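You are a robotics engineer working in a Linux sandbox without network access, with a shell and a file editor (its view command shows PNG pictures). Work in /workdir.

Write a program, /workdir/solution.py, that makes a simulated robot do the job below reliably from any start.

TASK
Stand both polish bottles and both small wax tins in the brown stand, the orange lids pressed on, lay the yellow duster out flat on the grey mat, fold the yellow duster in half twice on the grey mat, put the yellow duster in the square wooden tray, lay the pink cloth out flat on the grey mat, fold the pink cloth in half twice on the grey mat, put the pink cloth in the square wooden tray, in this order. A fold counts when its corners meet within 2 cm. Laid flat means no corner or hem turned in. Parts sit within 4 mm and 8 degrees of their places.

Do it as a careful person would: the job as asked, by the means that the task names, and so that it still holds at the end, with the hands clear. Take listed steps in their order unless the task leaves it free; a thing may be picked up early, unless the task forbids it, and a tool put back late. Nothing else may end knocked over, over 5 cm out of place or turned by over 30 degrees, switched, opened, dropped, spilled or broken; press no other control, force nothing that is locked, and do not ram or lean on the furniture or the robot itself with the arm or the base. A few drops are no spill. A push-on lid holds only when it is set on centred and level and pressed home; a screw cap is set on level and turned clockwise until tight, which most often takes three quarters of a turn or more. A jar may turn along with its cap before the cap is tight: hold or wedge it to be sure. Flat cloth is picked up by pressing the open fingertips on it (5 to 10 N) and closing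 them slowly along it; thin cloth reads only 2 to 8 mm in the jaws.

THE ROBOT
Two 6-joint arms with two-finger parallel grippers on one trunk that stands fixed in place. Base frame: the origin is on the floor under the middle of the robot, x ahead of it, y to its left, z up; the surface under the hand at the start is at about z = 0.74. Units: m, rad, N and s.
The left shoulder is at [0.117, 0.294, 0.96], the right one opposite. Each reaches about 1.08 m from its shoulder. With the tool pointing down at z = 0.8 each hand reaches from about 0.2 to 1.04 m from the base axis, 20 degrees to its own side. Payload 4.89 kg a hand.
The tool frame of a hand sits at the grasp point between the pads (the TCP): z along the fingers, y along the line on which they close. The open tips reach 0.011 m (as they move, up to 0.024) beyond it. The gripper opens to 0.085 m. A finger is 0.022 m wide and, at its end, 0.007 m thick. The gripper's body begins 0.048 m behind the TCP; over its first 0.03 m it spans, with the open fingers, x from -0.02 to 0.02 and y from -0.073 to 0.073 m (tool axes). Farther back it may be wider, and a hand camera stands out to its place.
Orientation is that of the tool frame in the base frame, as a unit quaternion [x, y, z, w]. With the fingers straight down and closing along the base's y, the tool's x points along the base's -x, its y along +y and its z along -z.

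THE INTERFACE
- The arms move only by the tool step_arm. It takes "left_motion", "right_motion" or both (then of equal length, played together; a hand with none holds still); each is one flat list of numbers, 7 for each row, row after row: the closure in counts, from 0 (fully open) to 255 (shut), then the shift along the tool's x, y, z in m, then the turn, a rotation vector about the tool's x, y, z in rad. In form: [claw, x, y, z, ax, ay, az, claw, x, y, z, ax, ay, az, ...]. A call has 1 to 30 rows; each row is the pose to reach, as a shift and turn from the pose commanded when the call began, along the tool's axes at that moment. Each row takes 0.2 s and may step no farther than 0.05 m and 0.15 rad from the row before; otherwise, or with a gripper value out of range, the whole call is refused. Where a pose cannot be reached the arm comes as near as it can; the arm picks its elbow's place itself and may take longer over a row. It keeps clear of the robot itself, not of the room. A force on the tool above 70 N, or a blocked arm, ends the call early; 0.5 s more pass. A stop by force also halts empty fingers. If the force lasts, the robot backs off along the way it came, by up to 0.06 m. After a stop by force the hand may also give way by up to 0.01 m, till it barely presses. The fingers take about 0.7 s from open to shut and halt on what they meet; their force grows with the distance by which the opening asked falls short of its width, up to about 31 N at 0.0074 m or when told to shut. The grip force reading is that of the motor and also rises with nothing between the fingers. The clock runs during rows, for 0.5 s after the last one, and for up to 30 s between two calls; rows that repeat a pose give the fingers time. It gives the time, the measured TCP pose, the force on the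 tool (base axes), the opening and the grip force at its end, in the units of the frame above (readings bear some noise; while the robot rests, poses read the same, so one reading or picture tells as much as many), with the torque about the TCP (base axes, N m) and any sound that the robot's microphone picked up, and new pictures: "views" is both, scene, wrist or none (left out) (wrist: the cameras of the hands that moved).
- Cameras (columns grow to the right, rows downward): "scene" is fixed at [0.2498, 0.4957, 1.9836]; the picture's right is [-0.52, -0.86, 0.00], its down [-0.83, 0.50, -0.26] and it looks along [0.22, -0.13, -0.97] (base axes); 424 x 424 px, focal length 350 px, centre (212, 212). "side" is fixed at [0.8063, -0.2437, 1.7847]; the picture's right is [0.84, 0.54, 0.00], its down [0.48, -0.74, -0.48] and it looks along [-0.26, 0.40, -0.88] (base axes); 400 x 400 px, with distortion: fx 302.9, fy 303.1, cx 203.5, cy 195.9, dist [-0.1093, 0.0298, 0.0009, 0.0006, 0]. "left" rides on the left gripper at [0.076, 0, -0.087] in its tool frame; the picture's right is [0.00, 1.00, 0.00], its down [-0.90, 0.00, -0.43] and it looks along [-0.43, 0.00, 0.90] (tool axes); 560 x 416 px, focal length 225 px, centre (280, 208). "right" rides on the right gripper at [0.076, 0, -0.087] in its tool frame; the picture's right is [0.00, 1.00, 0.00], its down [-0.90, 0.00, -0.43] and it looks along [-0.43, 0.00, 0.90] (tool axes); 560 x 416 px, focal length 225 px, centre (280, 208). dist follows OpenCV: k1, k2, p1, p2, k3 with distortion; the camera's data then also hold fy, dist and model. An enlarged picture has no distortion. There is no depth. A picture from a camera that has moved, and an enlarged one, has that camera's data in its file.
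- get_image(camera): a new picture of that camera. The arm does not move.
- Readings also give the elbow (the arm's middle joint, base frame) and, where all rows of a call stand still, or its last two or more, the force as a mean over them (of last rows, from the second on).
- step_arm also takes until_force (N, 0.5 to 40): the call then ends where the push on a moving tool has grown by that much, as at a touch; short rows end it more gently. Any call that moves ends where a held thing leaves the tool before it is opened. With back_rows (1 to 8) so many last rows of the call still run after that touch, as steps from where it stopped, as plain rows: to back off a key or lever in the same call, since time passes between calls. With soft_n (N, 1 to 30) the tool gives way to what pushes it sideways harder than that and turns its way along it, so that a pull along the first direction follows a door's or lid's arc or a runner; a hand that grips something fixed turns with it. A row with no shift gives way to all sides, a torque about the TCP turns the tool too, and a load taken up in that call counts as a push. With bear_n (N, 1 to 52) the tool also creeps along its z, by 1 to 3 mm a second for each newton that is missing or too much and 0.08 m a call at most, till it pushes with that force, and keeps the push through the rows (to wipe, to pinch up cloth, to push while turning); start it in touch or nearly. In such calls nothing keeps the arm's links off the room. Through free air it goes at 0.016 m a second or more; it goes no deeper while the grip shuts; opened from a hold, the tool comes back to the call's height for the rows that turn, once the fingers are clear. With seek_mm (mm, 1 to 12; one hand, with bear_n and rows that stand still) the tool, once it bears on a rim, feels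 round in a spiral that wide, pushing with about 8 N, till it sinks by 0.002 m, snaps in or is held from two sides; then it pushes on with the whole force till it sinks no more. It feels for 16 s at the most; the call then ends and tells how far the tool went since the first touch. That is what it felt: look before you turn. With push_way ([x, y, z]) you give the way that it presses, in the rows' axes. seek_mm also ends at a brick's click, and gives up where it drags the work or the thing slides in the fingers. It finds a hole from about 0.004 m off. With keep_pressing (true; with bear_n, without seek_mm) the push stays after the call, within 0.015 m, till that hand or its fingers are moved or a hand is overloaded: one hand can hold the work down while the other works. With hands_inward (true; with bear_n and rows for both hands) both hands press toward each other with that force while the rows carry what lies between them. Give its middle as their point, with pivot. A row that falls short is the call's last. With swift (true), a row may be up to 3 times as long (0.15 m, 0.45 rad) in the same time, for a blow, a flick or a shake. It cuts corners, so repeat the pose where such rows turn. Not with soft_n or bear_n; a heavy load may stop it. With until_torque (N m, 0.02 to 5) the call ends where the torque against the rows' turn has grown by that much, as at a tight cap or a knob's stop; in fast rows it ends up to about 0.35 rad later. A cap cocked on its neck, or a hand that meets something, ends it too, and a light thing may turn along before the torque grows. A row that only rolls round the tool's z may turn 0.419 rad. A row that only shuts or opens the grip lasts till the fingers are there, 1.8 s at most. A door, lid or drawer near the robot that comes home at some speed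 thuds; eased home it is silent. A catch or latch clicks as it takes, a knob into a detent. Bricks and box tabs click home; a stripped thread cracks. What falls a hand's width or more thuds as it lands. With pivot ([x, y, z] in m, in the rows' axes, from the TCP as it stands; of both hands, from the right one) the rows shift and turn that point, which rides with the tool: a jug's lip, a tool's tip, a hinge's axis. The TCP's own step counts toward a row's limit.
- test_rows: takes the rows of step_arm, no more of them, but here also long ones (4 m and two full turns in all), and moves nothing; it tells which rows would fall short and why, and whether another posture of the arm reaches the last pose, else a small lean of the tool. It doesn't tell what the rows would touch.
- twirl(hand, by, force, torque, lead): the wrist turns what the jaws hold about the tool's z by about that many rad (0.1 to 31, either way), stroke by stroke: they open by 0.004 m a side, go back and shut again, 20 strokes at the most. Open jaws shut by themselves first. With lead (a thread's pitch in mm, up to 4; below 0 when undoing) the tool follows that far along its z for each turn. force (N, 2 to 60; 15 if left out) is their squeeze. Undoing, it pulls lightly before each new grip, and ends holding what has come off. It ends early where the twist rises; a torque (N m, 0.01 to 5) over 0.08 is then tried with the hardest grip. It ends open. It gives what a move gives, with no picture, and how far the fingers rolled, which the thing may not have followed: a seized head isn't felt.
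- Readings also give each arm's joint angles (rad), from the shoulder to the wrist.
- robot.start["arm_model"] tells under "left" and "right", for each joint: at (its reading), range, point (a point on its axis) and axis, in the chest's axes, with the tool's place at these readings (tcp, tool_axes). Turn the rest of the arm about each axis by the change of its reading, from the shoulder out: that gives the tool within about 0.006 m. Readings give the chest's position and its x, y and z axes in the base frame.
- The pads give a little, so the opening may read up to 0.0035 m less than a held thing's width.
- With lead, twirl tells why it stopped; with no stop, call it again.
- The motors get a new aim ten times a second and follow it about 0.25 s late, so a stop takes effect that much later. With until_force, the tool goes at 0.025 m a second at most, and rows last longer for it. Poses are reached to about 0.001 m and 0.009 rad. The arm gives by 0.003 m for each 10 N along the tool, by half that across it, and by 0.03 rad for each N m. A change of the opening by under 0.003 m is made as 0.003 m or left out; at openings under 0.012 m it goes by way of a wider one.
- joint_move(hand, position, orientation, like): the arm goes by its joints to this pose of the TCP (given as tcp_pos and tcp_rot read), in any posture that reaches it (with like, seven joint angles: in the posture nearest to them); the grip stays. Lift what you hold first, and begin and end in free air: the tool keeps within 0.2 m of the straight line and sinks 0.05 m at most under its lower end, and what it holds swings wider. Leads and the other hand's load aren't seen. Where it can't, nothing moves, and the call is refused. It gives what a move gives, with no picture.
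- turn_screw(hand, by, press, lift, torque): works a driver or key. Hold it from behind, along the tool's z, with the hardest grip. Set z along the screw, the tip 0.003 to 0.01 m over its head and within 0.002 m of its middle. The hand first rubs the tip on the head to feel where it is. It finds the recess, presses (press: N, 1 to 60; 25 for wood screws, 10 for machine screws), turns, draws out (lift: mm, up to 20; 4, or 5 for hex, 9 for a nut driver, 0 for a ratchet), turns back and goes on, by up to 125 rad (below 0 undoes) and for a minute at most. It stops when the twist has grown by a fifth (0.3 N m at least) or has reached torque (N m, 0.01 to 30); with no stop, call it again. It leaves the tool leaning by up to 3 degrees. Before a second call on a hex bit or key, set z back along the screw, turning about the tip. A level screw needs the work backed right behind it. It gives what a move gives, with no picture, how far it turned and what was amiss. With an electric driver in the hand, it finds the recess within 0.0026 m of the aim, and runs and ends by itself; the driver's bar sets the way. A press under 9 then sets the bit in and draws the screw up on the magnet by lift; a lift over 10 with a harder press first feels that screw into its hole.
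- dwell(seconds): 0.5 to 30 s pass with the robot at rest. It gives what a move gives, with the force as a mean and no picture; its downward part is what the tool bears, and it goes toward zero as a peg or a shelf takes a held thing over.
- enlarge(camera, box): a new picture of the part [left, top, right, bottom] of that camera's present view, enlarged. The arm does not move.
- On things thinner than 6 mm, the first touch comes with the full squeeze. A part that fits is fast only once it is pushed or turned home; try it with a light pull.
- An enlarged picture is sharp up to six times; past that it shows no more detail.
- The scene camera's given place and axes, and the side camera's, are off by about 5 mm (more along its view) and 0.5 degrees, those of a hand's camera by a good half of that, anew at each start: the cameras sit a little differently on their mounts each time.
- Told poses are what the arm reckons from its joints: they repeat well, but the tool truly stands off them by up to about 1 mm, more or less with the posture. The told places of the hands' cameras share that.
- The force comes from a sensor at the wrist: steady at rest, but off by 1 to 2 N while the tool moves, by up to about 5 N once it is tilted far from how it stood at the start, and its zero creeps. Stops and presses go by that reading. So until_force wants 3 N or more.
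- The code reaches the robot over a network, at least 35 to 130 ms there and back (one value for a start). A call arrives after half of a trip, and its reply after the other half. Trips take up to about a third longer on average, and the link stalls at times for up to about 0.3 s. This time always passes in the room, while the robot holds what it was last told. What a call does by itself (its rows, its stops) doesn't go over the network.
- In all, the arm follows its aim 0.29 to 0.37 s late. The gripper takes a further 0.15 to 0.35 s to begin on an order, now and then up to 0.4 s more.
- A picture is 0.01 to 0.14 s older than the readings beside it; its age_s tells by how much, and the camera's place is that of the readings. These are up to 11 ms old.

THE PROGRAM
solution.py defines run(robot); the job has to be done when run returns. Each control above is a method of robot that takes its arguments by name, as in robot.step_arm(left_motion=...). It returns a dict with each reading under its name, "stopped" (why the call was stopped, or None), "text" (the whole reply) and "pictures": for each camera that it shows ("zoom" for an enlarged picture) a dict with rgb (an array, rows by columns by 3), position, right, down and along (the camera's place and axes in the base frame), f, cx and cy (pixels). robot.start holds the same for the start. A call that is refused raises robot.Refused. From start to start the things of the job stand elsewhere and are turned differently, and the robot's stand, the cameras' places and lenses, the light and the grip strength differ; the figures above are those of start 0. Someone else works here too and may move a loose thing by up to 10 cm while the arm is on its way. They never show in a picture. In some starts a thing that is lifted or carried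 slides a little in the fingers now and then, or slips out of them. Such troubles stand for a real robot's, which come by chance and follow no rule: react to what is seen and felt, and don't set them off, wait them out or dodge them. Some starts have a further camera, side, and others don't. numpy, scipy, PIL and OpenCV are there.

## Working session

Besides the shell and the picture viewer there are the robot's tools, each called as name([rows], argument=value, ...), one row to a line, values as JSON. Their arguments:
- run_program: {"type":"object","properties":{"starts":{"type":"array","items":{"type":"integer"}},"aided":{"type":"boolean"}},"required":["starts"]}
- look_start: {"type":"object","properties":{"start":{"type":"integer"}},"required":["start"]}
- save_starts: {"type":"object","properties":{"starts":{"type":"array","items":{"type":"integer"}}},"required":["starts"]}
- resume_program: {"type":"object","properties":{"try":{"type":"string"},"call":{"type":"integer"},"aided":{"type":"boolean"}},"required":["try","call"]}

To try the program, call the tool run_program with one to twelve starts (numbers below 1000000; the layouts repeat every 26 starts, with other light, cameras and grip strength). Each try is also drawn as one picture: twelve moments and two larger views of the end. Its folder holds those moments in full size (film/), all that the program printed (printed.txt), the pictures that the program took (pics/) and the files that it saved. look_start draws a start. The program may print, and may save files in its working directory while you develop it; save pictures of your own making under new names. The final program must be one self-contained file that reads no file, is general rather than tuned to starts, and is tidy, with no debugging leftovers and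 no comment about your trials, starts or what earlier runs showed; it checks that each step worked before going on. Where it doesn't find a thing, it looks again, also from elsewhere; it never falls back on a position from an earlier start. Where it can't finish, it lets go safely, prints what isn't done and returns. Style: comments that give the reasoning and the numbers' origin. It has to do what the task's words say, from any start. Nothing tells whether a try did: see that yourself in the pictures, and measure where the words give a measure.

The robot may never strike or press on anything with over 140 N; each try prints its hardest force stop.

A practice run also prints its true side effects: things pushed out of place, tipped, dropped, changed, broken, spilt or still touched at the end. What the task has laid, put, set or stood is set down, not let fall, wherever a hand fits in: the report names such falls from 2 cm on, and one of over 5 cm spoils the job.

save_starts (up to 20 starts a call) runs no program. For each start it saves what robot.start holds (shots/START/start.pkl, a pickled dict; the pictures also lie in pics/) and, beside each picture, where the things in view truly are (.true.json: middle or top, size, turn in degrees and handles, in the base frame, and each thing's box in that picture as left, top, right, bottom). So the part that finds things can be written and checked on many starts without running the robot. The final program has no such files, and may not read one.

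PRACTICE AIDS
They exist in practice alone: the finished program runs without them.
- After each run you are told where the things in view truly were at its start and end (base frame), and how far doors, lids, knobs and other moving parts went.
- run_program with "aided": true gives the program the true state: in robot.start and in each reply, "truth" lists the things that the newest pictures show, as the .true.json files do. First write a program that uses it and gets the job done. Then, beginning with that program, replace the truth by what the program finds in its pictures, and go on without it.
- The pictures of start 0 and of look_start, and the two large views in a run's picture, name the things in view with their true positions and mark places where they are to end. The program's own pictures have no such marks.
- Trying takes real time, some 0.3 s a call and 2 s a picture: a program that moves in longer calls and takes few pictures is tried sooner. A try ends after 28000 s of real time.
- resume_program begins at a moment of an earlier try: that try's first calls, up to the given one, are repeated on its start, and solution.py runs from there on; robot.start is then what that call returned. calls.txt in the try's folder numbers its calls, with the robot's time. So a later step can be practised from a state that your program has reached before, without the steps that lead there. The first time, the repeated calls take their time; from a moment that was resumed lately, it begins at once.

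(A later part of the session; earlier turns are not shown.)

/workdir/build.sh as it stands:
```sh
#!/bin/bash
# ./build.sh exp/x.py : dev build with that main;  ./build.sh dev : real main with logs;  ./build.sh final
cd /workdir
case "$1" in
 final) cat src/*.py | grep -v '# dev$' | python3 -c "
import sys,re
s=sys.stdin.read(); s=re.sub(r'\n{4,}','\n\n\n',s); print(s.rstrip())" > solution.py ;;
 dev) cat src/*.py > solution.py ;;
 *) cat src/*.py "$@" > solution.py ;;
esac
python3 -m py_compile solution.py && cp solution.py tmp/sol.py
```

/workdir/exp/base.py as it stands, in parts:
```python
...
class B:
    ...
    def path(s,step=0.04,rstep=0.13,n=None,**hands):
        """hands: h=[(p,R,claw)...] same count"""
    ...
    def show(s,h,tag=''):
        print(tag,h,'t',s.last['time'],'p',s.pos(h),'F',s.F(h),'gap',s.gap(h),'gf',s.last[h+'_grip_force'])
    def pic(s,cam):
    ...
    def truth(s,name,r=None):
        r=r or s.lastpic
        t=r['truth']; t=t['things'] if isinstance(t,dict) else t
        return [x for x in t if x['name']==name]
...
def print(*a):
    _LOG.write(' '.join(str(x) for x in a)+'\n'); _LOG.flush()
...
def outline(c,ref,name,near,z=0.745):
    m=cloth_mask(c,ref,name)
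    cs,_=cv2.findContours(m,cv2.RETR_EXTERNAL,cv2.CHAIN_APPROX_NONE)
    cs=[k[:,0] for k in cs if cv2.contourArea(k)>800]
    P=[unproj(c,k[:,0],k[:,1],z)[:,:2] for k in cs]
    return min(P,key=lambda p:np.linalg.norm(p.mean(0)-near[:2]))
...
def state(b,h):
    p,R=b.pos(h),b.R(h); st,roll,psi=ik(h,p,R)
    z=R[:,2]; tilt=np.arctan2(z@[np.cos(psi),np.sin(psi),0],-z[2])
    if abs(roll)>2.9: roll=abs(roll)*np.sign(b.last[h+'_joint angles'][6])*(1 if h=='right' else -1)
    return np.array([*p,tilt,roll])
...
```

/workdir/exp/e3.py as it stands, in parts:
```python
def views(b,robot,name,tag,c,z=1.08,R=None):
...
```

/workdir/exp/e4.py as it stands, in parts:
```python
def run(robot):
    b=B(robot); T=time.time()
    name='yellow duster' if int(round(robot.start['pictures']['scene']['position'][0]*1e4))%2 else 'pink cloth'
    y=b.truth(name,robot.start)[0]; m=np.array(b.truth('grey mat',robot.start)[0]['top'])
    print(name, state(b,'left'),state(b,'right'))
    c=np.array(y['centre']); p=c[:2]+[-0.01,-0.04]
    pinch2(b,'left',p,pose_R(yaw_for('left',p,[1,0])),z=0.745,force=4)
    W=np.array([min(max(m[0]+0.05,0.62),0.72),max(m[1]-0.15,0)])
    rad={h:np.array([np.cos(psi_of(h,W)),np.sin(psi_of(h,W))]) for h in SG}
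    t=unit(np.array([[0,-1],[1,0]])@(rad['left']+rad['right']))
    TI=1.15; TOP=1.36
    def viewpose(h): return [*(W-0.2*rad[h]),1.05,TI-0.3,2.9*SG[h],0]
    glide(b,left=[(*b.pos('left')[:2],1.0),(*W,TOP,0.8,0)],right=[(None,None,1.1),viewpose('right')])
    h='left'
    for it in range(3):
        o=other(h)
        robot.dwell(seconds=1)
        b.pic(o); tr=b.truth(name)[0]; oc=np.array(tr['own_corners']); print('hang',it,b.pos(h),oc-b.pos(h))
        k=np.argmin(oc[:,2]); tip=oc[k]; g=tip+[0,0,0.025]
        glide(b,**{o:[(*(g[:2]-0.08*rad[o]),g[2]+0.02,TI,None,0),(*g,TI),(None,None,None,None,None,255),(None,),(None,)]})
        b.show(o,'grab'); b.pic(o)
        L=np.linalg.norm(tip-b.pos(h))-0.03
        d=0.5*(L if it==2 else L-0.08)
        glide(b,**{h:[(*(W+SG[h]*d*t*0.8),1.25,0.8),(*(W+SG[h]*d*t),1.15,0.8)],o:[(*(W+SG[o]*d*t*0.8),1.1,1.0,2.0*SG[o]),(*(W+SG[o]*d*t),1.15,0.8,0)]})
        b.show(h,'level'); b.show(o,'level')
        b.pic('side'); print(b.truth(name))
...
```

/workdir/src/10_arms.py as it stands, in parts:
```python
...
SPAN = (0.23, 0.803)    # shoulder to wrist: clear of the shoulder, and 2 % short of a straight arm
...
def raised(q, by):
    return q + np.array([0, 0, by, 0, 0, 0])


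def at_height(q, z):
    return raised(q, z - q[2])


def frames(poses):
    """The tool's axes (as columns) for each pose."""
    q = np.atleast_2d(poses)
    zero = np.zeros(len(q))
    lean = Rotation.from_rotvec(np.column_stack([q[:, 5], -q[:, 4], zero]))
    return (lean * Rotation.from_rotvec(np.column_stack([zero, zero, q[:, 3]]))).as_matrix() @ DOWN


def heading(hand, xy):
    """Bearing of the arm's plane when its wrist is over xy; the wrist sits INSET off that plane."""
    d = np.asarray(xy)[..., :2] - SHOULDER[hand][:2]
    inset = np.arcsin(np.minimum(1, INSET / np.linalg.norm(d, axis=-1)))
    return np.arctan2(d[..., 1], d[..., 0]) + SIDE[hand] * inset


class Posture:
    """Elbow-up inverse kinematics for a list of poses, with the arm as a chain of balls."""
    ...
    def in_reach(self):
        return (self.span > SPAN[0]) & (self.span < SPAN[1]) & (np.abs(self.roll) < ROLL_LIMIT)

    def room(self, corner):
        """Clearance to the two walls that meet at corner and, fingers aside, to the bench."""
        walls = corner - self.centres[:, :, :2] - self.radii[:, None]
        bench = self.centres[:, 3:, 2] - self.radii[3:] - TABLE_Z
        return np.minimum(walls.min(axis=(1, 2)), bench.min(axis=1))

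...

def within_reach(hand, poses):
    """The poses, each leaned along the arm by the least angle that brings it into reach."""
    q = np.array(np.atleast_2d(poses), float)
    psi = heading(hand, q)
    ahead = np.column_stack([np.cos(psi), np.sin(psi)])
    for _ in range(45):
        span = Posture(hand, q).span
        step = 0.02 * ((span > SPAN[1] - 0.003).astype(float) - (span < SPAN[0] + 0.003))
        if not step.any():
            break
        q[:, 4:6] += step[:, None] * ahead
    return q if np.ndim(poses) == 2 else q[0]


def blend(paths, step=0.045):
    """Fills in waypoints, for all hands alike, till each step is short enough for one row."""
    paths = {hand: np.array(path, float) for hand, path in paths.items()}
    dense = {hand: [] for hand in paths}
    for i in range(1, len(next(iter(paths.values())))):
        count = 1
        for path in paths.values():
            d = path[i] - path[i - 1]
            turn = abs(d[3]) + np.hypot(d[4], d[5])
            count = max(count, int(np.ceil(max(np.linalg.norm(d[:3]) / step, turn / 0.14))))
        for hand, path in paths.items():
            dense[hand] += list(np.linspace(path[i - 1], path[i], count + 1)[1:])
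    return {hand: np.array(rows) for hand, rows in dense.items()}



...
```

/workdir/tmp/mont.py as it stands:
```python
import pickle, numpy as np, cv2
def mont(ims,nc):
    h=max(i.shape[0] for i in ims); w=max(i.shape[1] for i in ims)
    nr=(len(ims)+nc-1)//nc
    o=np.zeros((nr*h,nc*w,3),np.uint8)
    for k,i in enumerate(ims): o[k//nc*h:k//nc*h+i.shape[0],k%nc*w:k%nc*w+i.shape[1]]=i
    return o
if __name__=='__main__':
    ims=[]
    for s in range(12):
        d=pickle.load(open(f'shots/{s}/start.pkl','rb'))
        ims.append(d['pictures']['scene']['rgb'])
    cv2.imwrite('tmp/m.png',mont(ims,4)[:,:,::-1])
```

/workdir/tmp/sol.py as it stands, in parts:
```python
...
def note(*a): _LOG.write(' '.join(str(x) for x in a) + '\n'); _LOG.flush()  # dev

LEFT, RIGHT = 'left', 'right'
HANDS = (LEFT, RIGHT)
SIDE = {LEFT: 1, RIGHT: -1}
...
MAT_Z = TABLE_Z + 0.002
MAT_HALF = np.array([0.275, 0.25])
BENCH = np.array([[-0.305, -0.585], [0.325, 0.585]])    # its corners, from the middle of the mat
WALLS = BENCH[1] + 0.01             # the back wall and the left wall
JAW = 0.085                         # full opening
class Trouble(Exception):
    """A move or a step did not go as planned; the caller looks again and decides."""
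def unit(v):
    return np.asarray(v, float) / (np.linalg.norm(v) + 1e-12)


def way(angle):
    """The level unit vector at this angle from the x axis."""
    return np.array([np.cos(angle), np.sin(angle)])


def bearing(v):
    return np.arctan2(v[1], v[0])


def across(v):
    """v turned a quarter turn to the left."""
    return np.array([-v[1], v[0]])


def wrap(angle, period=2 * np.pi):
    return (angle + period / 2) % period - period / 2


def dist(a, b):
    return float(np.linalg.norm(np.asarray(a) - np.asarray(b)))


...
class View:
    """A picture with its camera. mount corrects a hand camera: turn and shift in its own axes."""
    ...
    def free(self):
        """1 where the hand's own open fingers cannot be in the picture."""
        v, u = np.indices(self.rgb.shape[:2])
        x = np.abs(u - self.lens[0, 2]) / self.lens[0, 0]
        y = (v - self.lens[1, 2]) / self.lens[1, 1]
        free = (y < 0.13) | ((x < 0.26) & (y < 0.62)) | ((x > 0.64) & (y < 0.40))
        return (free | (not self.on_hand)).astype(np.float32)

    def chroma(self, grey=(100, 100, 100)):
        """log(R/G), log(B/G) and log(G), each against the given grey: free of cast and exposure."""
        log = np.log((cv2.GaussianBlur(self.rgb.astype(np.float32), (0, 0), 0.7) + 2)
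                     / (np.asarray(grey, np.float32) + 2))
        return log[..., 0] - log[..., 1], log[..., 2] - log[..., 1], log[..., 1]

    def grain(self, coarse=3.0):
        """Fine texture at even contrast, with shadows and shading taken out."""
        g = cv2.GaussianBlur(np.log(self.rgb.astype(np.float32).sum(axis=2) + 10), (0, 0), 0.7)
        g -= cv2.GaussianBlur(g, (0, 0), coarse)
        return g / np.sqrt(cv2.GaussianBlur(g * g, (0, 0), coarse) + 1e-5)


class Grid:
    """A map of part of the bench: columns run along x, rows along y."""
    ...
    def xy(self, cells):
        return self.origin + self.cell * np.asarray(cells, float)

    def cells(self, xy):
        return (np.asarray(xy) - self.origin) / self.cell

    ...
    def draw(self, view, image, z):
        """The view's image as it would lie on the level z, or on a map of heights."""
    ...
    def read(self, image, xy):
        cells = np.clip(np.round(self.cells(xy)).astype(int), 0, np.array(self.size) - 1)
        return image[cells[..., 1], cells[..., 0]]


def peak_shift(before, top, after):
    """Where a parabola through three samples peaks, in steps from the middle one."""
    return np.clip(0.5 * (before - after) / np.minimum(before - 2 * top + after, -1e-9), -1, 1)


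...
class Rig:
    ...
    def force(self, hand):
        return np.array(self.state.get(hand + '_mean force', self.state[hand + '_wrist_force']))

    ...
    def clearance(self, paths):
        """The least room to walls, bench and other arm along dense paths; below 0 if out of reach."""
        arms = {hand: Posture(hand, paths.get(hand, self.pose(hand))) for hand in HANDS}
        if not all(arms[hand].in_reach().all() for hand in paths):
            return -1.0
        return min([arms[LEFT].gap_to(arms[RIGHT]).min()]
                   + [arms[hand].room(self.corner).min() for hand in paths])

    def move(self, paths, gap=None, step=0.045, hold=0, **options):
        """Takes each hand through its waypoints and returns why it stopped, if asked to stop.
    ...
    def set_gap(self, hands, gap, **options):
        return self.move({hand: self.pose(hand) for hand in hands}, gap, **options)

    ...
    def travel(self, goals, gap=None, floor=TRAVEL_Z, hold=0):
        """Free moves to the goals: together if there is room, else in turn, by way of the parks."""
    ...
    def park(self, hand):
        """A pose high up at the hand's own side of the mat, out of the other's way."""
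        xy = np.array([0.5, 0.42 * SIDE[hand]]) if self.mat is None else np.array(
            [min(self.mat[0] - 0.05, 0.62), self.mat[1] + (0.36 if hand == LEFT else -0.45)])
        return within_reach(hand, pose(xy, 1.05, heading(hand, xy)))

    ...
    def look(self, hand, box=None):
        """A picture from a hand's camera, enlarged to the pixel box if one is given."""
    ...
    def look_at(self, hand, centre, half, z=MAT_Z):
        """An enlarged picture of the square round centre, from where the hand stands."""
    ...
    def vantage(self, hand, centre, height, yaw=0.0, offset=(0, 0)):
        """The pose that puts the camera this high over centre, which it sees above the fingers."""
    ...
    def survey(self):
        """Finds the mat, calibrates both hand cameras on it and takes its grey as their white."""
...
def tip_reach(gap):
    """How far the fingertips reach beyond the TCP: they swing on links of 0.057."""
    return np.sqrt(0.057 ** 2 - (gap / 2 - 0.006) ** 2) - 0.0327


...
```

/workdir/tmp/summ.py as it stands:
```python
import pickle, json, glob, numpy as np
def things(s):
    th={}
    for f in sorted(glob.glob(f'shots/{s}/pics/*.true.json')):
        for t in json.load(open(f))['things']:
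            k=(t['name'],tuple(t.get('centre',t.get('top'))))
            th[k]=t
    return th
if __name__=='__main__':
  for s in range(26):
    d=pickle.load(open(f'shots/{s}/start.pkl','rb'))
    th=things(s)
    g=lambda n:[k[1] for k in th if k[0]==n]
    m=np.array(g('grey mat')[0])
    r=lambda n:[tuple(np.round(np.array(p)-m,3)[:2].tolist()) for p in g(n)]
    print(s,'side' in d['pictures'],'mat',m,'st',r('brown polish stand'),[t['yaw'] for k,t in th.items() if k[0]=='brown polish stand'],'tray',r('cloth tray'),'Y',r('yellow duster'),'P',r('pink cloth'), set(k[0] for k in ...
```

View /workdir/tmp/m.png

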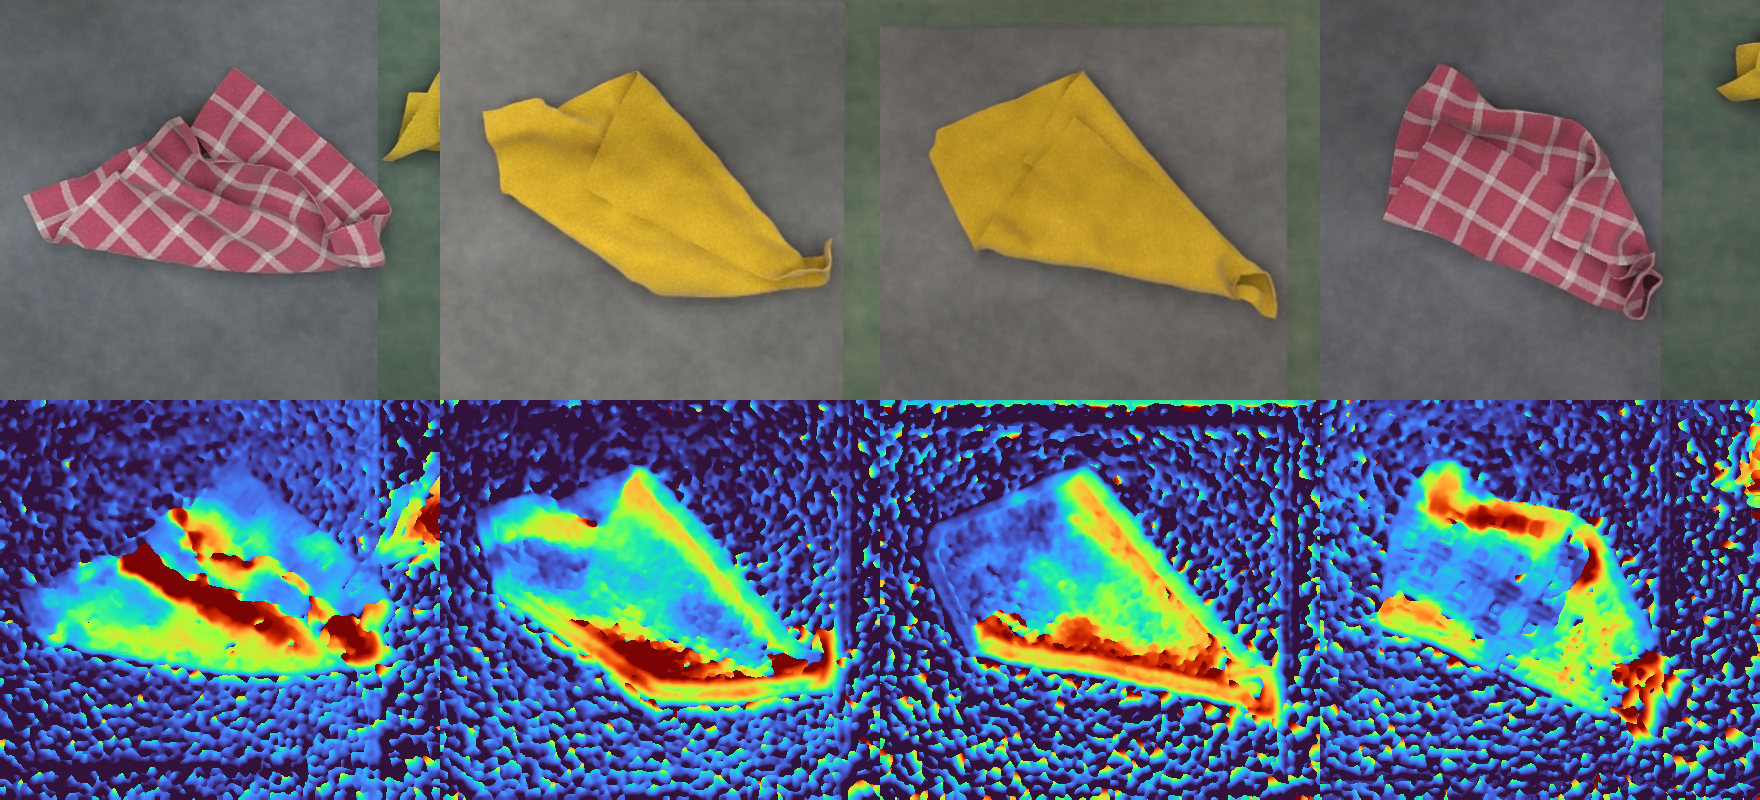

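```bash
cd /workdir && cat > src/50_scan.py <<'EOF'


# ---------------------------------------------------------------------------------------------
# Seeing a cloth: its outline and its height, from several views of one hand camera
# ---------------------------------------------------------------------------------------------
@dataclass(frozen=True)
class Fabric:
    name: str

    def colour(self, red, blue, light):
        """By log colour ratios against the mat. The pink one's limit takes in its pale stripes."""
        if self is YELLOW:
            return (blue < -0.55) & (red > 0.03) & (red < -0.45 * blue)
        return (red > 0.10) & (blue > -0.04 - 0.05 * red)


YELLOW, PINK = Fabric('yellow duster'), Fabric('pink cloth')
STEP = 0.002        # spacing of the points of an outline


def sweep_heights(views, grid, levels):
    """For each cell the level on which the views' fine textures agree best, and how well."""
    grains = [view.grain() * view.free() for view in views]
    window = 0.0025 / grid.cell
    scores = []
    for z in levels:
        maps = [grid.draw(view, grain, z) for view, grain in zip(views, grains)]
        joint = cv2.GaussianBlur(sum(maps) ** 2, (0, 0), window)
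        apart = cv2.GaussianBlur(sum(m * m for m in maps), (0, 0), window)
        scores.append((joint / (apart + 1e-6) - 1) / (len(views) - 1))
    scores = np.array(scores)
    best = np.clip(scores.argmax(axis=0), 1, len(levels) - 2)
    samples = [np.take_along_axis(scores, (best + k)[None], 0)[0] for k in (-1, 0, 1)]
    return np.interp(best + peak_shift(*samples), np.arange(len(levels)), levels), samples[1]


def largest_patch(mask):
    """The largest connected part of a mask, with its holes filled, and its contour in cells."""
    mask = cv2.morphologyEx(mask.astype(np.uint8), cv2.MORPH_OPEN, np.ones((3, 3), np.uint8))
    contours = cv2.findContours(mask, cv2.RETR_EXTERNAL, cv2.CHAIN_APPROX_NONE)[0]
    if not contours:
        raise Trouble('the cloth is not in view')
    contour = max(contours, key=cv2.contourArea)
    return cv2.drawContours(np.zeros_like(mask), [contour], 0, 1, -1) > 0, contour[:, 0]


@dataclass
class Corner:
    """A tip of the outline. merit, 0 to 1, tells how much it looks like a bare corner of the cloth."""
    index: int
    xy: np.ndarray
    arms: tuple     # the ways that the outline takes from here, forward and backward
    angle: float
    merit: float


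class Scan:
    """The cloth as it lies. The outline runs anticlockwise; rim is the height just inside it."""

    def __init__(self, views, grey, fabric, centre, half, floor=MAT_Z):
        self.views, self.grey, self.fabric = views, grey, fabric
        self.grid = grid = Grid(centre, half, 0.001)
        levels = floor + np.r_[np.arange(-0.006, 0.03, 0.001), np.arange(0.03, 0.07, 0.0015)]
        z, self.trust = sweep_heights(views, grid, levels)
        z = cv2.medianBlur(z.astype(np.float32), 5)
        colour = [fabric.colour(*view.chroma(grey)).astype(np.float32) for view in views]
        seen = [grid.draw(view, view.free(), z) for view in views]
        votes = sum(s * grid.draw(view, c, z) for view, c, s in zip(views, colour, seen))
        self.mask, contour = largest_patch(cv2.GaussianBlur(votes / np.maximum(sum(seen), 1), (0, 0), 1) > 0.55)
        self.photo = grid.draw(views[0], views[0].rgb, z)  # dev
        self.area = self.mask.sum() * grid.cell ** 2
        self.middle = grid.points()[self.mask].mean(axis=0)
        self.height = z - self.ground(z, floor)
        self.trace(contour)
        self.corners = self.find_corners()

    def ground(self, z, floor):
        """The bare surface round the cloth as the cameras see it, so that their errors cancel."""
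        gap = cv2.distanceTransform((~self.mask).astype(np.uint8), cv2.DIST_L2, 3) * self.grid.cell
        bare = (gap > 0.012) & (gap < 0.05) & (self.trust > 0.5) & (np.abs(z - floor) < 0.005)
        if bare.sum() < 2000:
            return floor
        terms = np.dstack([self.grid.points() - self.middle, np.ones(z.shape)])
        fit = least_squares(lambda c: terms[bare][::7] @ c - z[bare][::7], [0, 0, floor], loss='cauchy', f_scale=0.001)
        return terms @ fit.x

    def trace(self, contour):
        line = self.grid.xy(contour[::-1] if cv2.contourArea(contour, oriented=True) < 0 else contour)
        line = sum(np.roll(line, k, axis=0) for k in range(-2, 3)) / 5
        line = np.vstack([line, line[:1]])
        run = np.r_[0, np.cumsum(np.linalg.norm(np.diff(line, axis=0), axis=1))]
        marks = np.arange(0, run[-1] - STEP / 2, STEP)
        self.outline = np.column_stack([np.interp(marks, run, line[:, k]) for k in (0, 1)])
        chord = np.roll(self.outline, -4, axis=0) - np.roll(self.outline, 4, axis=0)
        self.inward = across(chord.T).T / np.linalg.norm(chord, axis=1, keepdims=True)
        rim = np.median([self.grid.read(self.height, self.outline + depth * self.inward)
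                         for depth in (0.004, 0.006, 0.008, 0.010, 0.012)], axis=0)
        self.rim = np.median([np.roll(rim, k) for k in range(-3, 4)], axis=0)

    def stretch(self, start, count, values=None):
        """count points of the outline (or their values) from start on; backward if count < 0."""
        values = self.outline if values is None else values
        return values[(start + np.sign(count) * np.arange(abs(count))) % len(values)]

    def find_corners(self):
        ahead, behind = (np.roll(self.outline, -k, axis=0) - self.outline for k in (9, -9))
        angles = (bearing(behind.T) - bearing(ahead.T)) % (2 * np.pi)
        least = np.min([np.roll(angles, k) for k in range(-8, 9)], axis=0)
        corners = []
        for index in np.flatnonzero((angles == least) & (angles < 2.5)):
            arms, wobble, lines = [], 0, []
            for sense in (1, -1):
                points = self.stretch(index + 3 * sense, 15 * sense)
                arm = unit(points[-4:].mean(axis=0) - points[:4].mean(axis=0))
                wobble = max(wobble, np.ptp(points @ across(arm)))
                arms.append(arm)
                lines.append((across(arm), points.mean(axis=0) @ across(arm)))
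            angle = (bearing(arms[1]) - bearing(arms[0])) % (2 * np.pi)
            meet = np.linalg.lstsq([line[0] for line in lines], [line[1] for line in lines], rcond=None)[0]
            blunt = dist(meet, self.outline[index])
            rim = np.percentile(self.stretch(index - 14, 29, self.rim), 80)
            # A bare corner is square, sharp, straight-sided and lies low; a fold stands over 10 mm high.
            doubt = np.array([(abs(angle - np.pi / 2) - 0.12) / 0.3, (blunt - 0.004) / 0.005,
                              (wobble - 0.002) / 0.004, (rim - 0.004) / 0.005])
            merit = float(np.exp(-np.sum(np.maximum(doubt, 0) ** 2)))
            corners.append(Corner(index, meet if blunt < 0.005 else self.outline[index], tuple(arms), angle, merit))
        return corners

    def picture(self, truth=None, marks=()):  # dev
        a = self.photo[:, :, ::-1].copy()  # dev
        b = cv2.applyColorMap(np.clip((self.height + 0.002) / 0.024 * 255, 0, 255).astype('u1'), cv2.COLORMAP_TURBO)  # dev
        b[~self.mask] //= 3  # dev
        px = lambda p: tuple(int(round(x)) for x in self.grid.cells(np.array(p)[:2]))  # dev
        for p, r in zip(self.outline, self.rim):  # dev
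            cv2.circle(a, px(p), 0, (0, 255, 0) if r < 0.005 else (255, 255, 0) if r < 0.008 else (0, 0, 255), -1)  # dev
        for c in self.corners:  # dev
            cv2.putText(a, '%d' % (c.merit * 99), px(c.xy), 0, 0.45, (255, 255, 255), 1)  # dev
        for i, p in enumerate(truth['own_corners'] if truth else []):  # dev
            cv2.circle(b, px(p), 5, (255, 255, 255), 1); cv2.putText(b, '%d' % i, px(np.array(p)[:2] + 0.005), 0, 0.45, (255, 255, 255), 1)  # dev
        for p, d in marks:  # dev
            cv2.line(a, px(p - d), px(p + d), (255, 0, 0), 2)  # dev
        return np.vstack([a, b])  # dev
EOF
./build.sh dev; cat > tmp/t5.py <<'EOF'
import sys,pickle,time; sys.path.insert(0,'tmp')
from sol import *
from mont import mont
out=[]
for s,tag in [(0,'kite2'),(7,'kite2'),(18,'kite2'),(12,'kite1')]:
    d=pickle.load(open(f'runs/006_start{s}/{tag}.pkl','rb')); t=d['truth']
    vs=[View(p,np.zeros(6)) for p in d['views']]
    g=Grid(t['centre'],0.22,0.002); z,_=sweep_heights(vs,Grid(t['centre'],0.22,0.001),np.arange(.73,.76,.002)); fl=np.median(z)
    T=time.time(); sc=Scan(vs,d['ref'],YELLOW if d['name'][0]=='y' else PINK,t['centre'],0.22,fl); print(time.time()-T,sc.area)
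    out.append(sc.picture(t))
cv2.imwrite('tmp/m.png',mont(out,4))
EOF
python3 tmp/t5.py
```

```text
0.6648283004760742 0.041717
0.5357069969177246 0.03984
0.6398696899414062 0.039265999999999995
0.5910568237304688 0.039679
```

View /workdir/tmp/m.png

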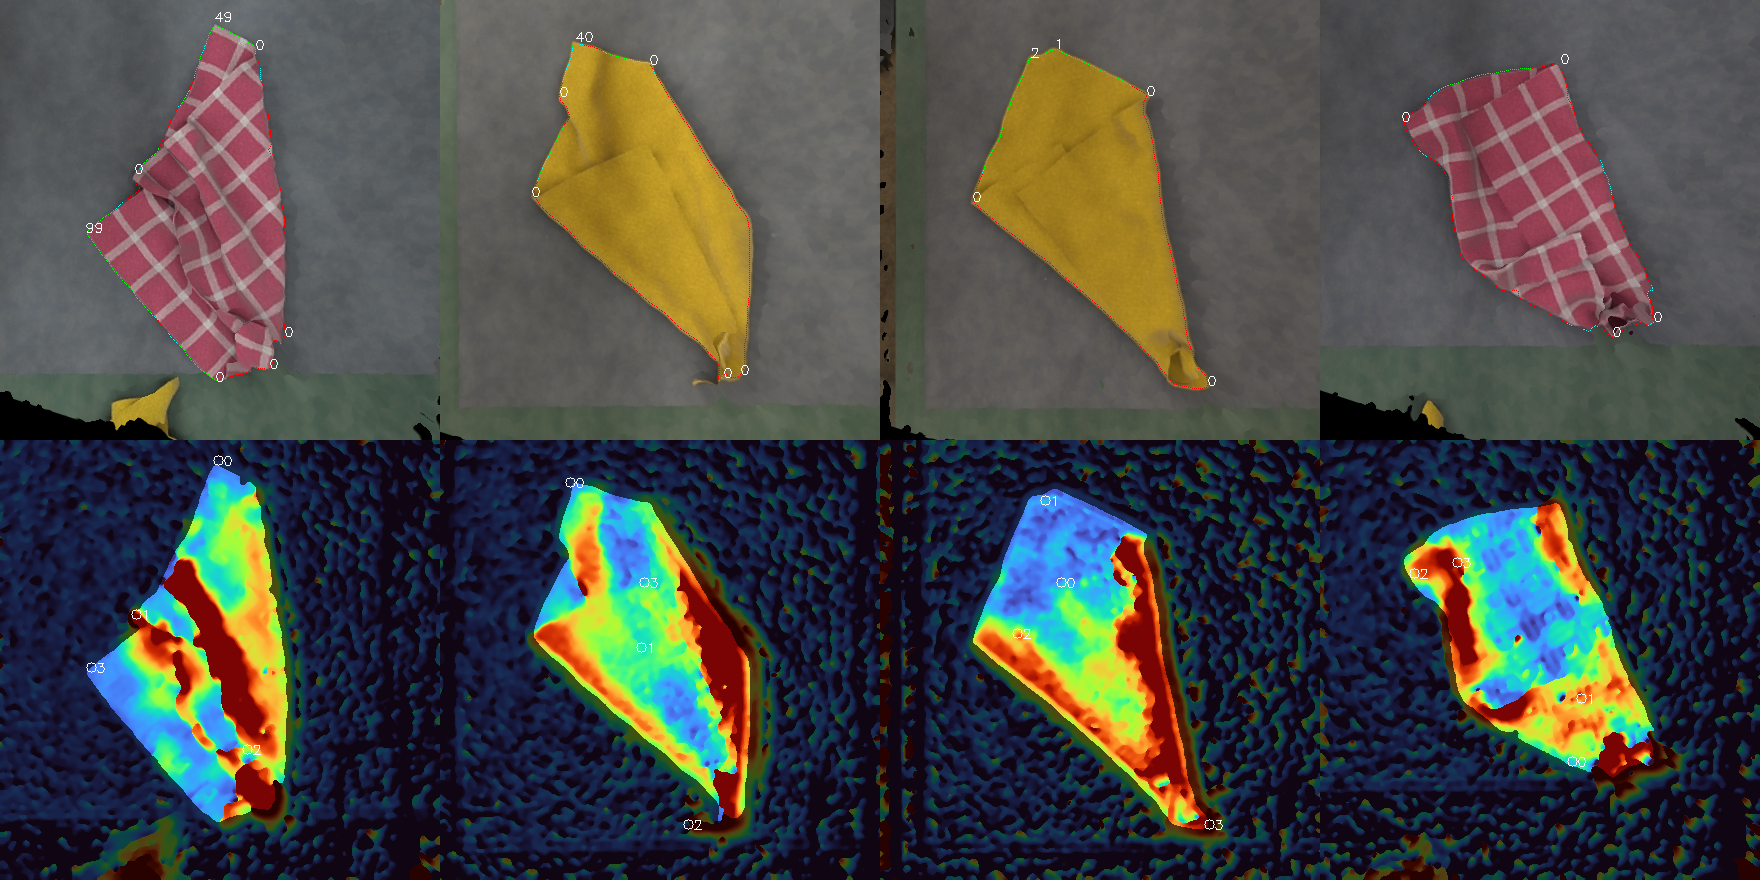

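```bash
cd /workdir && python3 - <<'EOF'
p='src/10_arms.py'; s=open(p).read()
a=s.index("def within_reach"); b=s.index("def blend")
s=s[:a]+'''def backed(poses, by):
    """The poses drawn back along the fingers: from where the tips are to be to where the TCP is."""
    q = np.array(poses, float)
    q[..., :3] -= by * frames(q)[:, :, 2].reshape(q[..., :3].shape)
    return q


def within_reach(hand, poses, back=0.0):
    """The poses, each leaned along the arm by the least angle that brings it into reach.

    With back, they give a point that far beyond the TCP, and the TCP's poses are returned.
    """
    q = np.array(np.atleast_2d(poses), float)
    ahead = way(heading(hand, q)).T
    for _ in range(45):
        span = Posture(hand, backed(q, back)).span
        step = 0.02 * ((span > SPAN[1] - 0.003).astype(float) - (span < SPAN[0] + 0.003))
        if not step.any():
            break
        q[:, 4:6] += step[:, None] * ahead
    return backed(q if np.ndim(poses) == 2 else q[0], back)


'''+s[b:]
open(p,'w').write(s)
EOF
cat > src/60_cloth.py <<'EOF'


# ---------------------------------------------------------------------------------------------
# Handling a cloth. Paths are planned for the tips of the shut fingers.
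# ---------------------------------------------------------------------------------------------
TIPS = tip_reach(0.0)
PINCH_GAP = 0.036       # gathers a tuck about 15 mm high
EMPTY = 0.0012          # shut jaws read under 1 mm, one tuck of cloth 2.3 mm or more
CLOTH = 0.29            # a cloth's side, roughly; only the first plans rest on it


@dataclass
class Grip:
    """A place to pinch and the direction in which the jaws close there."""
    xy: np.ndarray
    closing: float


def hem_grip(point, along, inward, end=0):
    """A grip that closes along a hem. end is +1 or -1 if the hem stops at point, ahead or behind."""
    return Grip(point + 0.013 * inward - end * (PINCH_GAP / 2 + 0.008) * along, bearing(along))


def doubt(excess, scale):
    """1 while a measure keeps within its limit, falling off as it exceeds it."""
    return float(np.exp(-(max(excess, 0) / scale) ** 2))


def cleanness(scan, grip):
    """How likely the fingertips are to meet a single layer there and nothing else."""
    along = way(grip.closing)
    spots = np.array([grip.xy + s * along + t * across(along)
                      for s in np.linspace(-0.022, 0.022, 9) for t in (-0.006, 0, 0.006, 0.012, -0.012)])
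    on_cloth = scan.grid.read(scan.mask, spots)
    if on_cloth.mean() < 0.6:
        return 0.0
    return 0.1 + 0.9 * doubt(np.percentile(scan.grid.read(scan.height, spots)[on_cloth], 85) - 0.005, 0.006)


def rank_pairs(scan):
    """Pairs of grips for two hands, most promising first, as (worth, grip, grip, whole hem).

    Hung from two neighbouring corners the cloth falls flat. Hung from any fair length of one
    hem it shows the opposite hem with both its corners. Other pairs only spread it a little.
    """
    count = len(scan.outline)
    tips = {corner.index: corner for corner in scan.corners}
    spots = sorted(set(tips) | {i for i in range(0, count, 8) if all(abs(wrap(i - k, count)) > 5 for k in tips)})

    def grip_at(index, sense):
        """For a hem that runs on from here along the outline (sense 1) or against it."""
        if index in tips:
            arm = tips[index].arms[sense < 0] * sense
            return hem_grip(tips[index].xy, arm, across(arm), -sense)
        inward = scan.inward[index]
        return hem_grip(scan.outline[index], -across(inward), inward)

    grips = {(i, sense): grip_at(i, sense) for i in spots for sense in (1, -1)}
    clean = {key: cleanness(scan, grip) for key, grip in grips.items()}
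    pairs = []
    for a, b in itertools.permutations(spots, 2):
        steps, span = (b - a) % count, dist(grips[a, 1].xy, grips[b, -1].xy)
        if not 0.13 < span < CLOTH + 0.01 or steps > count / 2:
            continue
        along = unit(scan.outline[b] - scan.outline[a])
        bow = np.abs((scan.stretch(a, steps) - scan.outline[a]) @ across(along)).max()
        raised_part = np.mean(scan.stretch(a, steps, scan.rim) > 0.0065)
        one_hem = doubt(bow - 0.008, 0.015) * doubt(raised_part - 0.1, 0.35)
        merits = [tips[i].merit if i in tips else 0 for i in (a, b)]
        both = merits[0] * merits[1]
        between = any(c.merit > 0.4 and 0 < (c.index - a) % count < steps for c in scan.corners)
        whole = both * max(one_hem, 0.0 if between else 0.55)
        worth = whole + (1 - both) * one_hem * (0.1 + span + 0.1 * sum(merits)) + 0.15 * span + 0.03 * sum(merits)
        pairs.append((worth * clean[a, 1] * clean[b, -1], grips[a, 1], grips[b, -1], whole > 0.3))
    return sorted(pairs, key=lambda pair: -pair[0])


def lay_curve(length):
    """(ground covered, height) for laying down a cloth that hangs this long.

    The hands move on faster than they sink at first, so that the lower edge trails and is not
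    run over, and end with a short level pull that draws out the slack.
    """
    return np.array([[0, length + 0.025], [0.09, length - 0.035], [length + 0.035, 0.03], [length + 0.07, 0.012]])


class Cloth:
    def __init__(self, rig, fabric):
        self.rig, self.fabric = rig, fabric
        self.place = rig.mat + [-0.03, 0.42]    # where to look first: the bench left of the mat
        self.count = 0  # dev
        # The part of the mat where both arms work best: near the robot and near its middle.
        low, high = rig.mat - MAT_HALF + CLOTH / 2 + [0.045, 0.035], rig.mat + MAT_HALF - CLOTH / 2 - 0.035
        self.site = np.clip([0.55, 0.0], low, high)

    # ----- seeing

    def locate(self):
        """Finds the cloth in a wide view, trying further places if it is not where it was left."""
        rig = self.rig
        bench = Grid(rig.mat + BENCH.mean(axis=0), (BENCH[1] - BENCH[0]) / 2 + [0.05, 0], 0.004)
        for centre in (self.place, rig.mat, rig.mat + [-0.1, 0.35], rig.mat + [0.1, 0.3], rig.mat + [0, -0.25]):
            rig.travel({LEFT: rig.vantage(LEFT, centre, 0.55, heading(LEFT, centre))}, JAW, hold=1)
            view = rig.look(LEFT)
            colour = bench.draw(view, self.fabric.colour(*view.chroma(rig.grey[LEFT])) * view.free(), MAT_Z + 0.01)
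            if (colour > 0.5).sum() * bench.cell ** 2 > 0.006:      # a tight heap covers twice that
                self.place = bench.points()[largest_patch(colour > 0.5)[0]].mean(axis=0)
                return
        raise Trouble('the %s was not found' % self.fabric.name)

    def scan(self):
        """Four views 14 cm apart from 0.5 m up give the heights to about a millimetre."""
        rig = self.rig
        rig.travel({RIGHT: rig.park(RIGHT)}, JAW)
        for _ in range(3):
            views = []
            for offset in ((0, -0.07), (-0.07, 0), (0, 0.07), (0.06, 0)):
                goal = rig.vantage(LEFT, self.place, 0.5, 0.0, offset)
                if rig.clearance({LEFT: goal}) > 0.005:
                    rig.travel({LEFT: goal}, JAW, hold=2)
                    views.append(rig.look_at(LEFT, self.place, 0.22))
            try:
                scan = Scan(views, rig.grey[LEFT], self.fabric, self.place, 0.26)
                if np.abs(scan.outline - self.place).max() < 0.25 and dist(scan.middle, self.place) < 0.09:
                    self.place = scan.middle
                    self.truth = next((t for t in rig.truth or [] if t['name'] == self.fabric.name), None)  # dev
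                    self.count += 1  # dev
                    pickle.dump(dict(views=[v.picture for v in views], mount=rig.mount[LEFT], grey=rig.grey[LEFT], centre=scan.grid.origin + 0.26, truth=self.truth, name=self.fabric.name), open('scan_%s%02d.pkl' % (self.fabric.name[0], self.count), 'wb'))  # dev
                    note('scan', self.count, rig.state['time'], round(time.time() - _T0), 'area %.4f' % scan.area, [round(c.merit, 2) for c in scan.corners], self.truth and (self.truth['lies_open'], self.truth['own_corners']))  # dev
                    self.show(scan)  # dev
                    return scan
            except Trouble:
                pass
            self.locate()
        raise Trouble('the %s could not be made out' % self.fabric.name)

    def show(self, scan, grips=()):  # dev
        cv2.imwrite('scan_%s%02d.png' % (self.fabric.name[0], self.count), scan.picture(self.truth, [(g.xy, way(g.closing) * PINCH_GAP / 2) for g in grips]))  # dev

    # ----- planning

    def pinch_pose(self, hand, grip, yaw):
        """The fingertips' pose for a grip. It may lean only about the line of closing, so that
        both tips stay on the cloth; None if that does not bring it into reach."""
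        leans = np.array([0, 1, -1, 2, -2, 3, -3, 4, -4, 5, -5]) * 0.11
        poses = np.array([pose(grip.xy, MAT_Z, yaw, lean * way(yaw)) for lean in leans])
        low, high = (Posture(hand, backed(raised(poses, by), TIPS)) for by in (0, 0.05))
        good = low.in_reach() & high.in_reach() & (low.room(self.rig.corner) > 0.008)
        return poses[good.argmax()] if good.any() else None

    def pinch_poses(self, hand, grip, turn=0.0):
        """The same for either way round of the hand, as long as it can still turn by so much."""
        neutral = heading(hand, grip.xy) - turn / 2
        first = neutral + wrap(grip.closing - np.pi / 2 - neutral, np.pi)
        poses = [self.pinch_pose(hand, grip, yaw) for yaw in (first, first - np.pi * np.sign(first - neutral + 1e-9))]
        return [q for q in poses if q is not None]

    def tool_paths(self, paths, step=0.04):
        """Dense paths of the TCPs for waypoints of the fingertips."""
        return {hand: within_reach(hand, path, TIPS) for hand, path in blend(paths, step).items()}

    def strain(self, paths):
        """What speaks against these paths of the fingertips: lean, wrist roll, or no room at all."""
        dense = self.tool_paths(paths, 0.09)
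        if self.rig.clearance(dense) < 0.004:
            return np.inf
        return sum(np.linalg.norm(path[:, 4:], axis=1).max() + 0.1 * np.abs(Posture(hand, path).roll).max()
                   for hand, path in dense.items())

    def pair_paths(self, starts, turn, width, length, drag, site):
        """Waypoints for two hands: up from the pinches, turned to hang square before the robot,
        and down along x (drag is +1 or -1) so that the cloth ends on the site."""
        curve = lay_curve(length)
        top = MAT_Z + length + 0.05
        end = site[0] + drag * (CLOTH / 2 - 0.013)
        middle = (starts[LEFT] + starts[RIGHT]) / 2
        half = (starts[LEFT] - starts[RIGHT])[:2] / 2
        goal = np.array([end - drag * curve[-1, 0], site[1]])
        paths = {}
        for hand, start in starts.items():
            up = [start, raised(start, 0.04)]
            for t in np.linspace(0, 1, 5):
                xy = middle[:2] + t * (goal - middle[:2]) + SIDE[hand] * np.linalg.norm(half) * way(bearing(half) + t * turn)
                up.append(pose(xy, top - 0.12 * max(0, 1 - 4 * t), start[3] + t * turn))
            down = [pose(goal + [drag * run, SIDE[hand] * width / 2], MAT_Z + z, start[3] + turn) for run, z in curve]
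            paths[hand] = up + down
        return paths

    def plan_pair(self, first, second, whole):
        """The easiest way to give these grips to the hands, or None. The cloth lies to the left of
        the line from the first to the second, and is laid down with the same face up."""
        best = (np.inf, None)
        length = CLOTH if whole else CLOTH + 0.05
        for grips, drag in (({LEFT: first, RIGHT: second}, -1), ({LEFT: second, RIGHT: first}, 1)):
            turn = wrap(np.pi / 2 - bearing(grips[LEFT].xy - grips[RIGHT].xy))
            if abs(turn) > 2.2:
                continue
            width = CLOTH - 0.05 if whole else dist(first.xy, second.xy)
            for poses in itertools.product(*(self.pinch_poses(hand, grips[hand], turn) for hand in HANDS)):
                plan = dict(starts=dict(zip(HANDS, poses)), turn=turn, length=length, drag=drag,
                            site=self.site + [0.04 * (drag > 0), 0])
                strain = self.strain(self.pair_paths(width=width, **plan)) + 0.1 * abs(turn)
                best = min(best, (strain, plan), key=lambda b: b[0])
        return best[1]

    # ----- acting

    def tips(self, hand):
        return backed(self.rig.pose(hand), -TIPS)

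    def go(self, paths, step=0.04, **options):
        """Moves the fingertips on from where they are."""
        paths = {hand: [self.tips(hand), *np.atleast_2d(path)] for hand, path in paths.items()}
        return self.rig.move(self.tool_paths(paths, step), step=0.049, **options)

    def pinch(self, starts, heights=None, gap=PINCH_GAP, force=6):
        """Presses the open fingertips on the cloth, shuts them and checks the catch a little higher."""
        rig = self.rig
        over = {hand: backed(raised(q, 0.012 + (heights or {}).get(hand, 0)), TIPS) for hand, q in starts.items()}
        rig.travel({hand: raised(q, 0.035) for hand, q in over.items()}, gap, floor=0.88)
        rig.move(over)
        rig.move({hand: backed(raised(q, -0.004), TIPS) for hand, q in starts.items()}, step=0.004, until_force=4)
        note('  touch', rig.state['time'], [self.tips(h)[2] for h in starts])  # dev
        rig.move({hand: rig.pose(hand) for hand in starts}, hold=2, bear_n=force)
        note('  bear', rig.state['time'], [(self.tips(h)[2].round(4), rig.force(h)[2]) for h in starts])  # dev
        rig.move({hand: [np.r_[rig.pose(hand), g] for g in np.linspace(gap, 0, 4)[1:]] for hand in starts}, bear_n=force)
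        note('  shut', rig.state['time'], [(self.tips(h)[2].round(4), rig.force(h)[2], rig.gap(h)) for h in starts])  # dev
        rig.move({hand: [raised(rig.pose(hand), z) for z in (0.004, 0.008, 0.012, 0.03)] for hand in starts})
        note('  lifted', rig.state['time'], [(rig.gap(h), rig.state[h + '_grip_force']) for h in starts])  # dev
        if any(rig.gap(hand) < EMPTY for hand in starts):
            self.put_down(list(starts))
            raise Trouble('a pinch caught nothing')

    def put_down(self, hands, gap=PINCH_GAP + 0.01):
        """Lowers the hands to the cloth, opens them and leaves straight up."""
        self.go({hand: at_height(self.tips(hand), MAT_Z + 0.005) for hand in hands}, 0.02)
        self.rig.set_gap(hands, gap)
        self.go({hand: raised(self.tips(hand), 0.08) for hand in hands})

    def stretch(self, most):
        """Draws the hands apart till the cloth between them is taut; returns their distance."""
        tips = {hand: self.tips(hand) for hand in HANDS}
        line = tips[LEFT][:2] - tips[RIGHT][:2]
        more = max(most - np.linalg.norm(line), 0.01) / 2
        self.go({hand: q + np.r_[SIDE[hand] * more * unit(line), 0, 0, 0, 0] for hand, q in tips.items()}, 0.005, until_force=3.5)
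        width = dist(self.tips(LEFT)[:2], self.tips(RIGHT)[:2])
        note('  stretch', self.rig.state['time'], np.linalg.norm(line), width, [(self.rig.force(h), self.rig.gap(h)) for h in HANDS])  # dev
        return width

    def spread_by_pair(self, plan):
        self.pinch(plan['starts'])
        paths = self.pair_paths(width=0, **plan)
        self.go({hand: path[2:7] for hand, path in paths.items()})
        width = self.stretch(CLOTH * 1.35)
        self.rig.look(LEFT)  # dev
        self.go({hand: path[7:] for hand, path in self.pair_paths(width=width - 0.004, **plan).items()}, 0.035)
        self.place = plan['site']
        self.put_down(HANDS)

    def spread_by_one(self, scan):
        """The left hand hangs the cloth from a tip and draws it over the mat from right to left,
        which leaves the lowest corner lying bare where both hands can reach it."""
        rig = self.rig
        curve = lay_curve(0.37)
        pull = way(np.radians(80))
        begin = self.site - 0.27 * pull
        options = []
        for corner in scan.corners:
            inward = unit(corner.arms[0] + corner.arms[1])
            for grip in (Grip(corner.xy + 0.028 * inward, bearing(inward)),
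                         Grip(corner.xy + 0.03 * inward, bearing(across(inward)))):
                options.append(((0.2 + corner.merit) * cleanness(scan, grip), grip))
        options += [(0, Grip(scan.middle, closing)) for closing in (0, np.pi / 2)]
        for _, grip in sorted(options, key=lambda option: -option[0]):
            for start in self.pinch_poses(LEFT, grip):
                path = [start, raised(start, 0.05), pose(grip.xy + 0.3 * (begin - grip.xy), MAT_Z + 0.36, start[3]),
                        pose(begin, MAT_Z + 0.45, 0)]
                path += [pose(begin + run * pull, MAT_Z + z, 0) for run, z in curve]
                if self.strain({LEFT: path}) < np.inf:
                    self.show(scan, [grip])  # dev
                    self.pinch({LEFT: start}, {LEFT: float(scan.grid.read(scan.height, grip.xy))})
                    self.go({LEFT: path[2:]})
                    self.place = self.site
                    self.put_down([LEFT])
                    return
        raise Trouble('no grip on the %s is within reach' % self.fabric.name)

    def is_flat(self, scan):
        good = [corner for corner in scan.corners if corner.merit > 0.5]
        return len(good) == 4 and np.percentile(scan.height[scan.mask], 99) < 0.012 and scan.area > 0.06

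    def spread(self, rounds):
        """Hangs the cloth up and lays it down again till it lies flat on the mat."""
        self.locate()
        for _ in range(rounds):
            scan = self.scan()
            if self.is_flat(scan):
                return scan
            try:
                on_mat = np.all(np.abs(scan.middle - self.rig.mat) < MAT_HALF)
                for worth, first, second, whole in rank_pairs(scan)[:25] if on_mat else []:
                    plan = self.plan_pair(first, second, whole)
                    note('  pair', round(worth, 2), first, second, whole, plan and (plan['turn'], plan['drag']))  # dev
                    if plan:
                        self.show(scan, [first, second])  # dev
                        self.spread_by_pair(plan)
                        break
                else:
                    self.spread_by_one(scan)
            except Trouble as trouble:
                note('TROUBLE', trouble)  # dev
                self.put_down([hand for hand in HANDS if self.rig.opening[hand] < 0.01] or [LEFT])
        raise Trouble('the %s does not lie flat' % self.fabric.name)
EOF
cat > exp/c1.py <<'EOF'


def run(robot):
    rig = Rig(robot)
    h = int(round(robot.start['pictures']['scene']['position'][0] * 1e4))
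    rig.survey()
    pickle.dump((rig.mount, rig.grey, rig.mat), open('rig.pkl', 'wb'))
    c = Cloth(rig, YELLOW if h % 2 else PINK)
    try:
        c.spread(6)
        note('FLAT')
    except Trouble as e:
        note('FAILED', e)
    note('end', rig.state['time'], time.time() - _T0)
EOF
./build.sh exp/c1.py; cat > tmp/t6.py <<'EOF'
import sys,pickle,time; sys.path.insert(0,'tmp')
from sol import *
from mont import mont
from summ import things
out=[]
class FR(Rig):
    def __init__(s,mat): s.mat=mat; s.corner=mat+WALLS
    def pose(s,h): return s.park(h)
for s,tag in [(0,'kite2'),(7,'kite2'),(18,'kite2'),(12,'kite1')]:
    d=pickle.load(open(f'runs/006_start{s}/{tag}.pkl','rb')); t=d['truth']
    mat=np.array([k[1] for k in things(s) if k[0]=='grey mat'][0][:2])
    vs=[View(p,np.zeros(6)) for p in d['views']]
    z,_=sweep_heights(vs,Grid(t['centre'],0.22,0.001),np.arange(.73,.76,.002)); fl=np.median(z)
    sc=Scan(vs,d['ref'],YELLOW if d['name'][0]=='y' else PINK,t['centre'],0.22,fl)
    T=time.time(); pr=rank_pairs(sc); print(time.time()-T,len(pr),[round(p[0],2) for p in pr[:5]])
    c=Cloth(FR(mat),YELLOW)
    for w,a,b,wh in pr[:25]:
        T=time.time(); pl=c.plan_pair(a,b,wh); print('  ',round(w,2),round(time.time()-T,2),pl)
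        if pl: break
    out.append(sc.picture(t,[(g.xy,way(g.closing)*0.018) for g in (a,b)])[:440])
cv2.imwrite('tmp/m.png',mont(out,4))
EOF
python3 tmp/t6.py | cut -c1-250 | awk 'NR<60'
```

```text
0.06304812431335449 781 [0.38, 0.38, 0.36, 0.34, 0.25]
   0.38 0.0 None
   0.38 0.0 None
   0.36 0.0 None
   0.34 0.06 {'starts': {'left': array([0.4504, 0.511 , 0.742 , 0.9153, 0.    , 0.    ]), 'right': array([0.5537, 0.3349, 0.742 , 0.3784, 0.    , 0.    ])}, 'turn': np.float64(-0.5305316736035746), 'length': 0.33999999999999997, 'drag': -1, 'site': a
0.05150270462036133 709 [0.01, 0.01, 0.01, 0.01, 0.01]
   0.01 0.04 {'starts': {'left': array([ 0.6052,  0.1598,  0.742 , -0.7912,  0.    , -0.    ]), 'right': array([ 0.5457, -0.0796,  0.742 , -1.3401,  0.    , -0.    ])}, 'turn': np.float64(0.24366065579479868), 'length': 0.33999999999999997, 'drag': -
0.04912543296813965 710 [0.01, 0.01, 0.01, 0.01, 0.01]
   0.01 0.03 None
   0.01 0.07 None
   0.01 0.07 None
   0.01 0.07 None
   0.01 0.04 None
   0.01 0.04 None
   0.0 0.06 {'starts': {'left': array([ 0.6737,  0.5563,  0.742 , -0.6124,  0.    , -0.    ]), 'right': array([0.5307, 0.2943, 0.742 , 0.4271, 0.    , 0.    ])}, 'turn': np.float64(0.4997826519896713), 'length': 0.33999999999999997, 'drag': -1, 'site
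0.05373096466064453 751 [0.01, 0.01, 0.01, 0.01, 0.01]
   0.01 0.03 None
   0.01 0.03 None
   0.01 0.02 None
   0.01 0.02 {'starts': {'left': array([ 0.6037,  0.5918,  0.742 , -0.4099,  0.    , -0.    ]), 'right': array([0.4531, 0.3938, 0.742 , 1.3774, 0.    , 0.    ])}, 'turn': np.float64(0.6505111656036648), 'length': 0.33999999999999997, 'drag': 1, 'site
```

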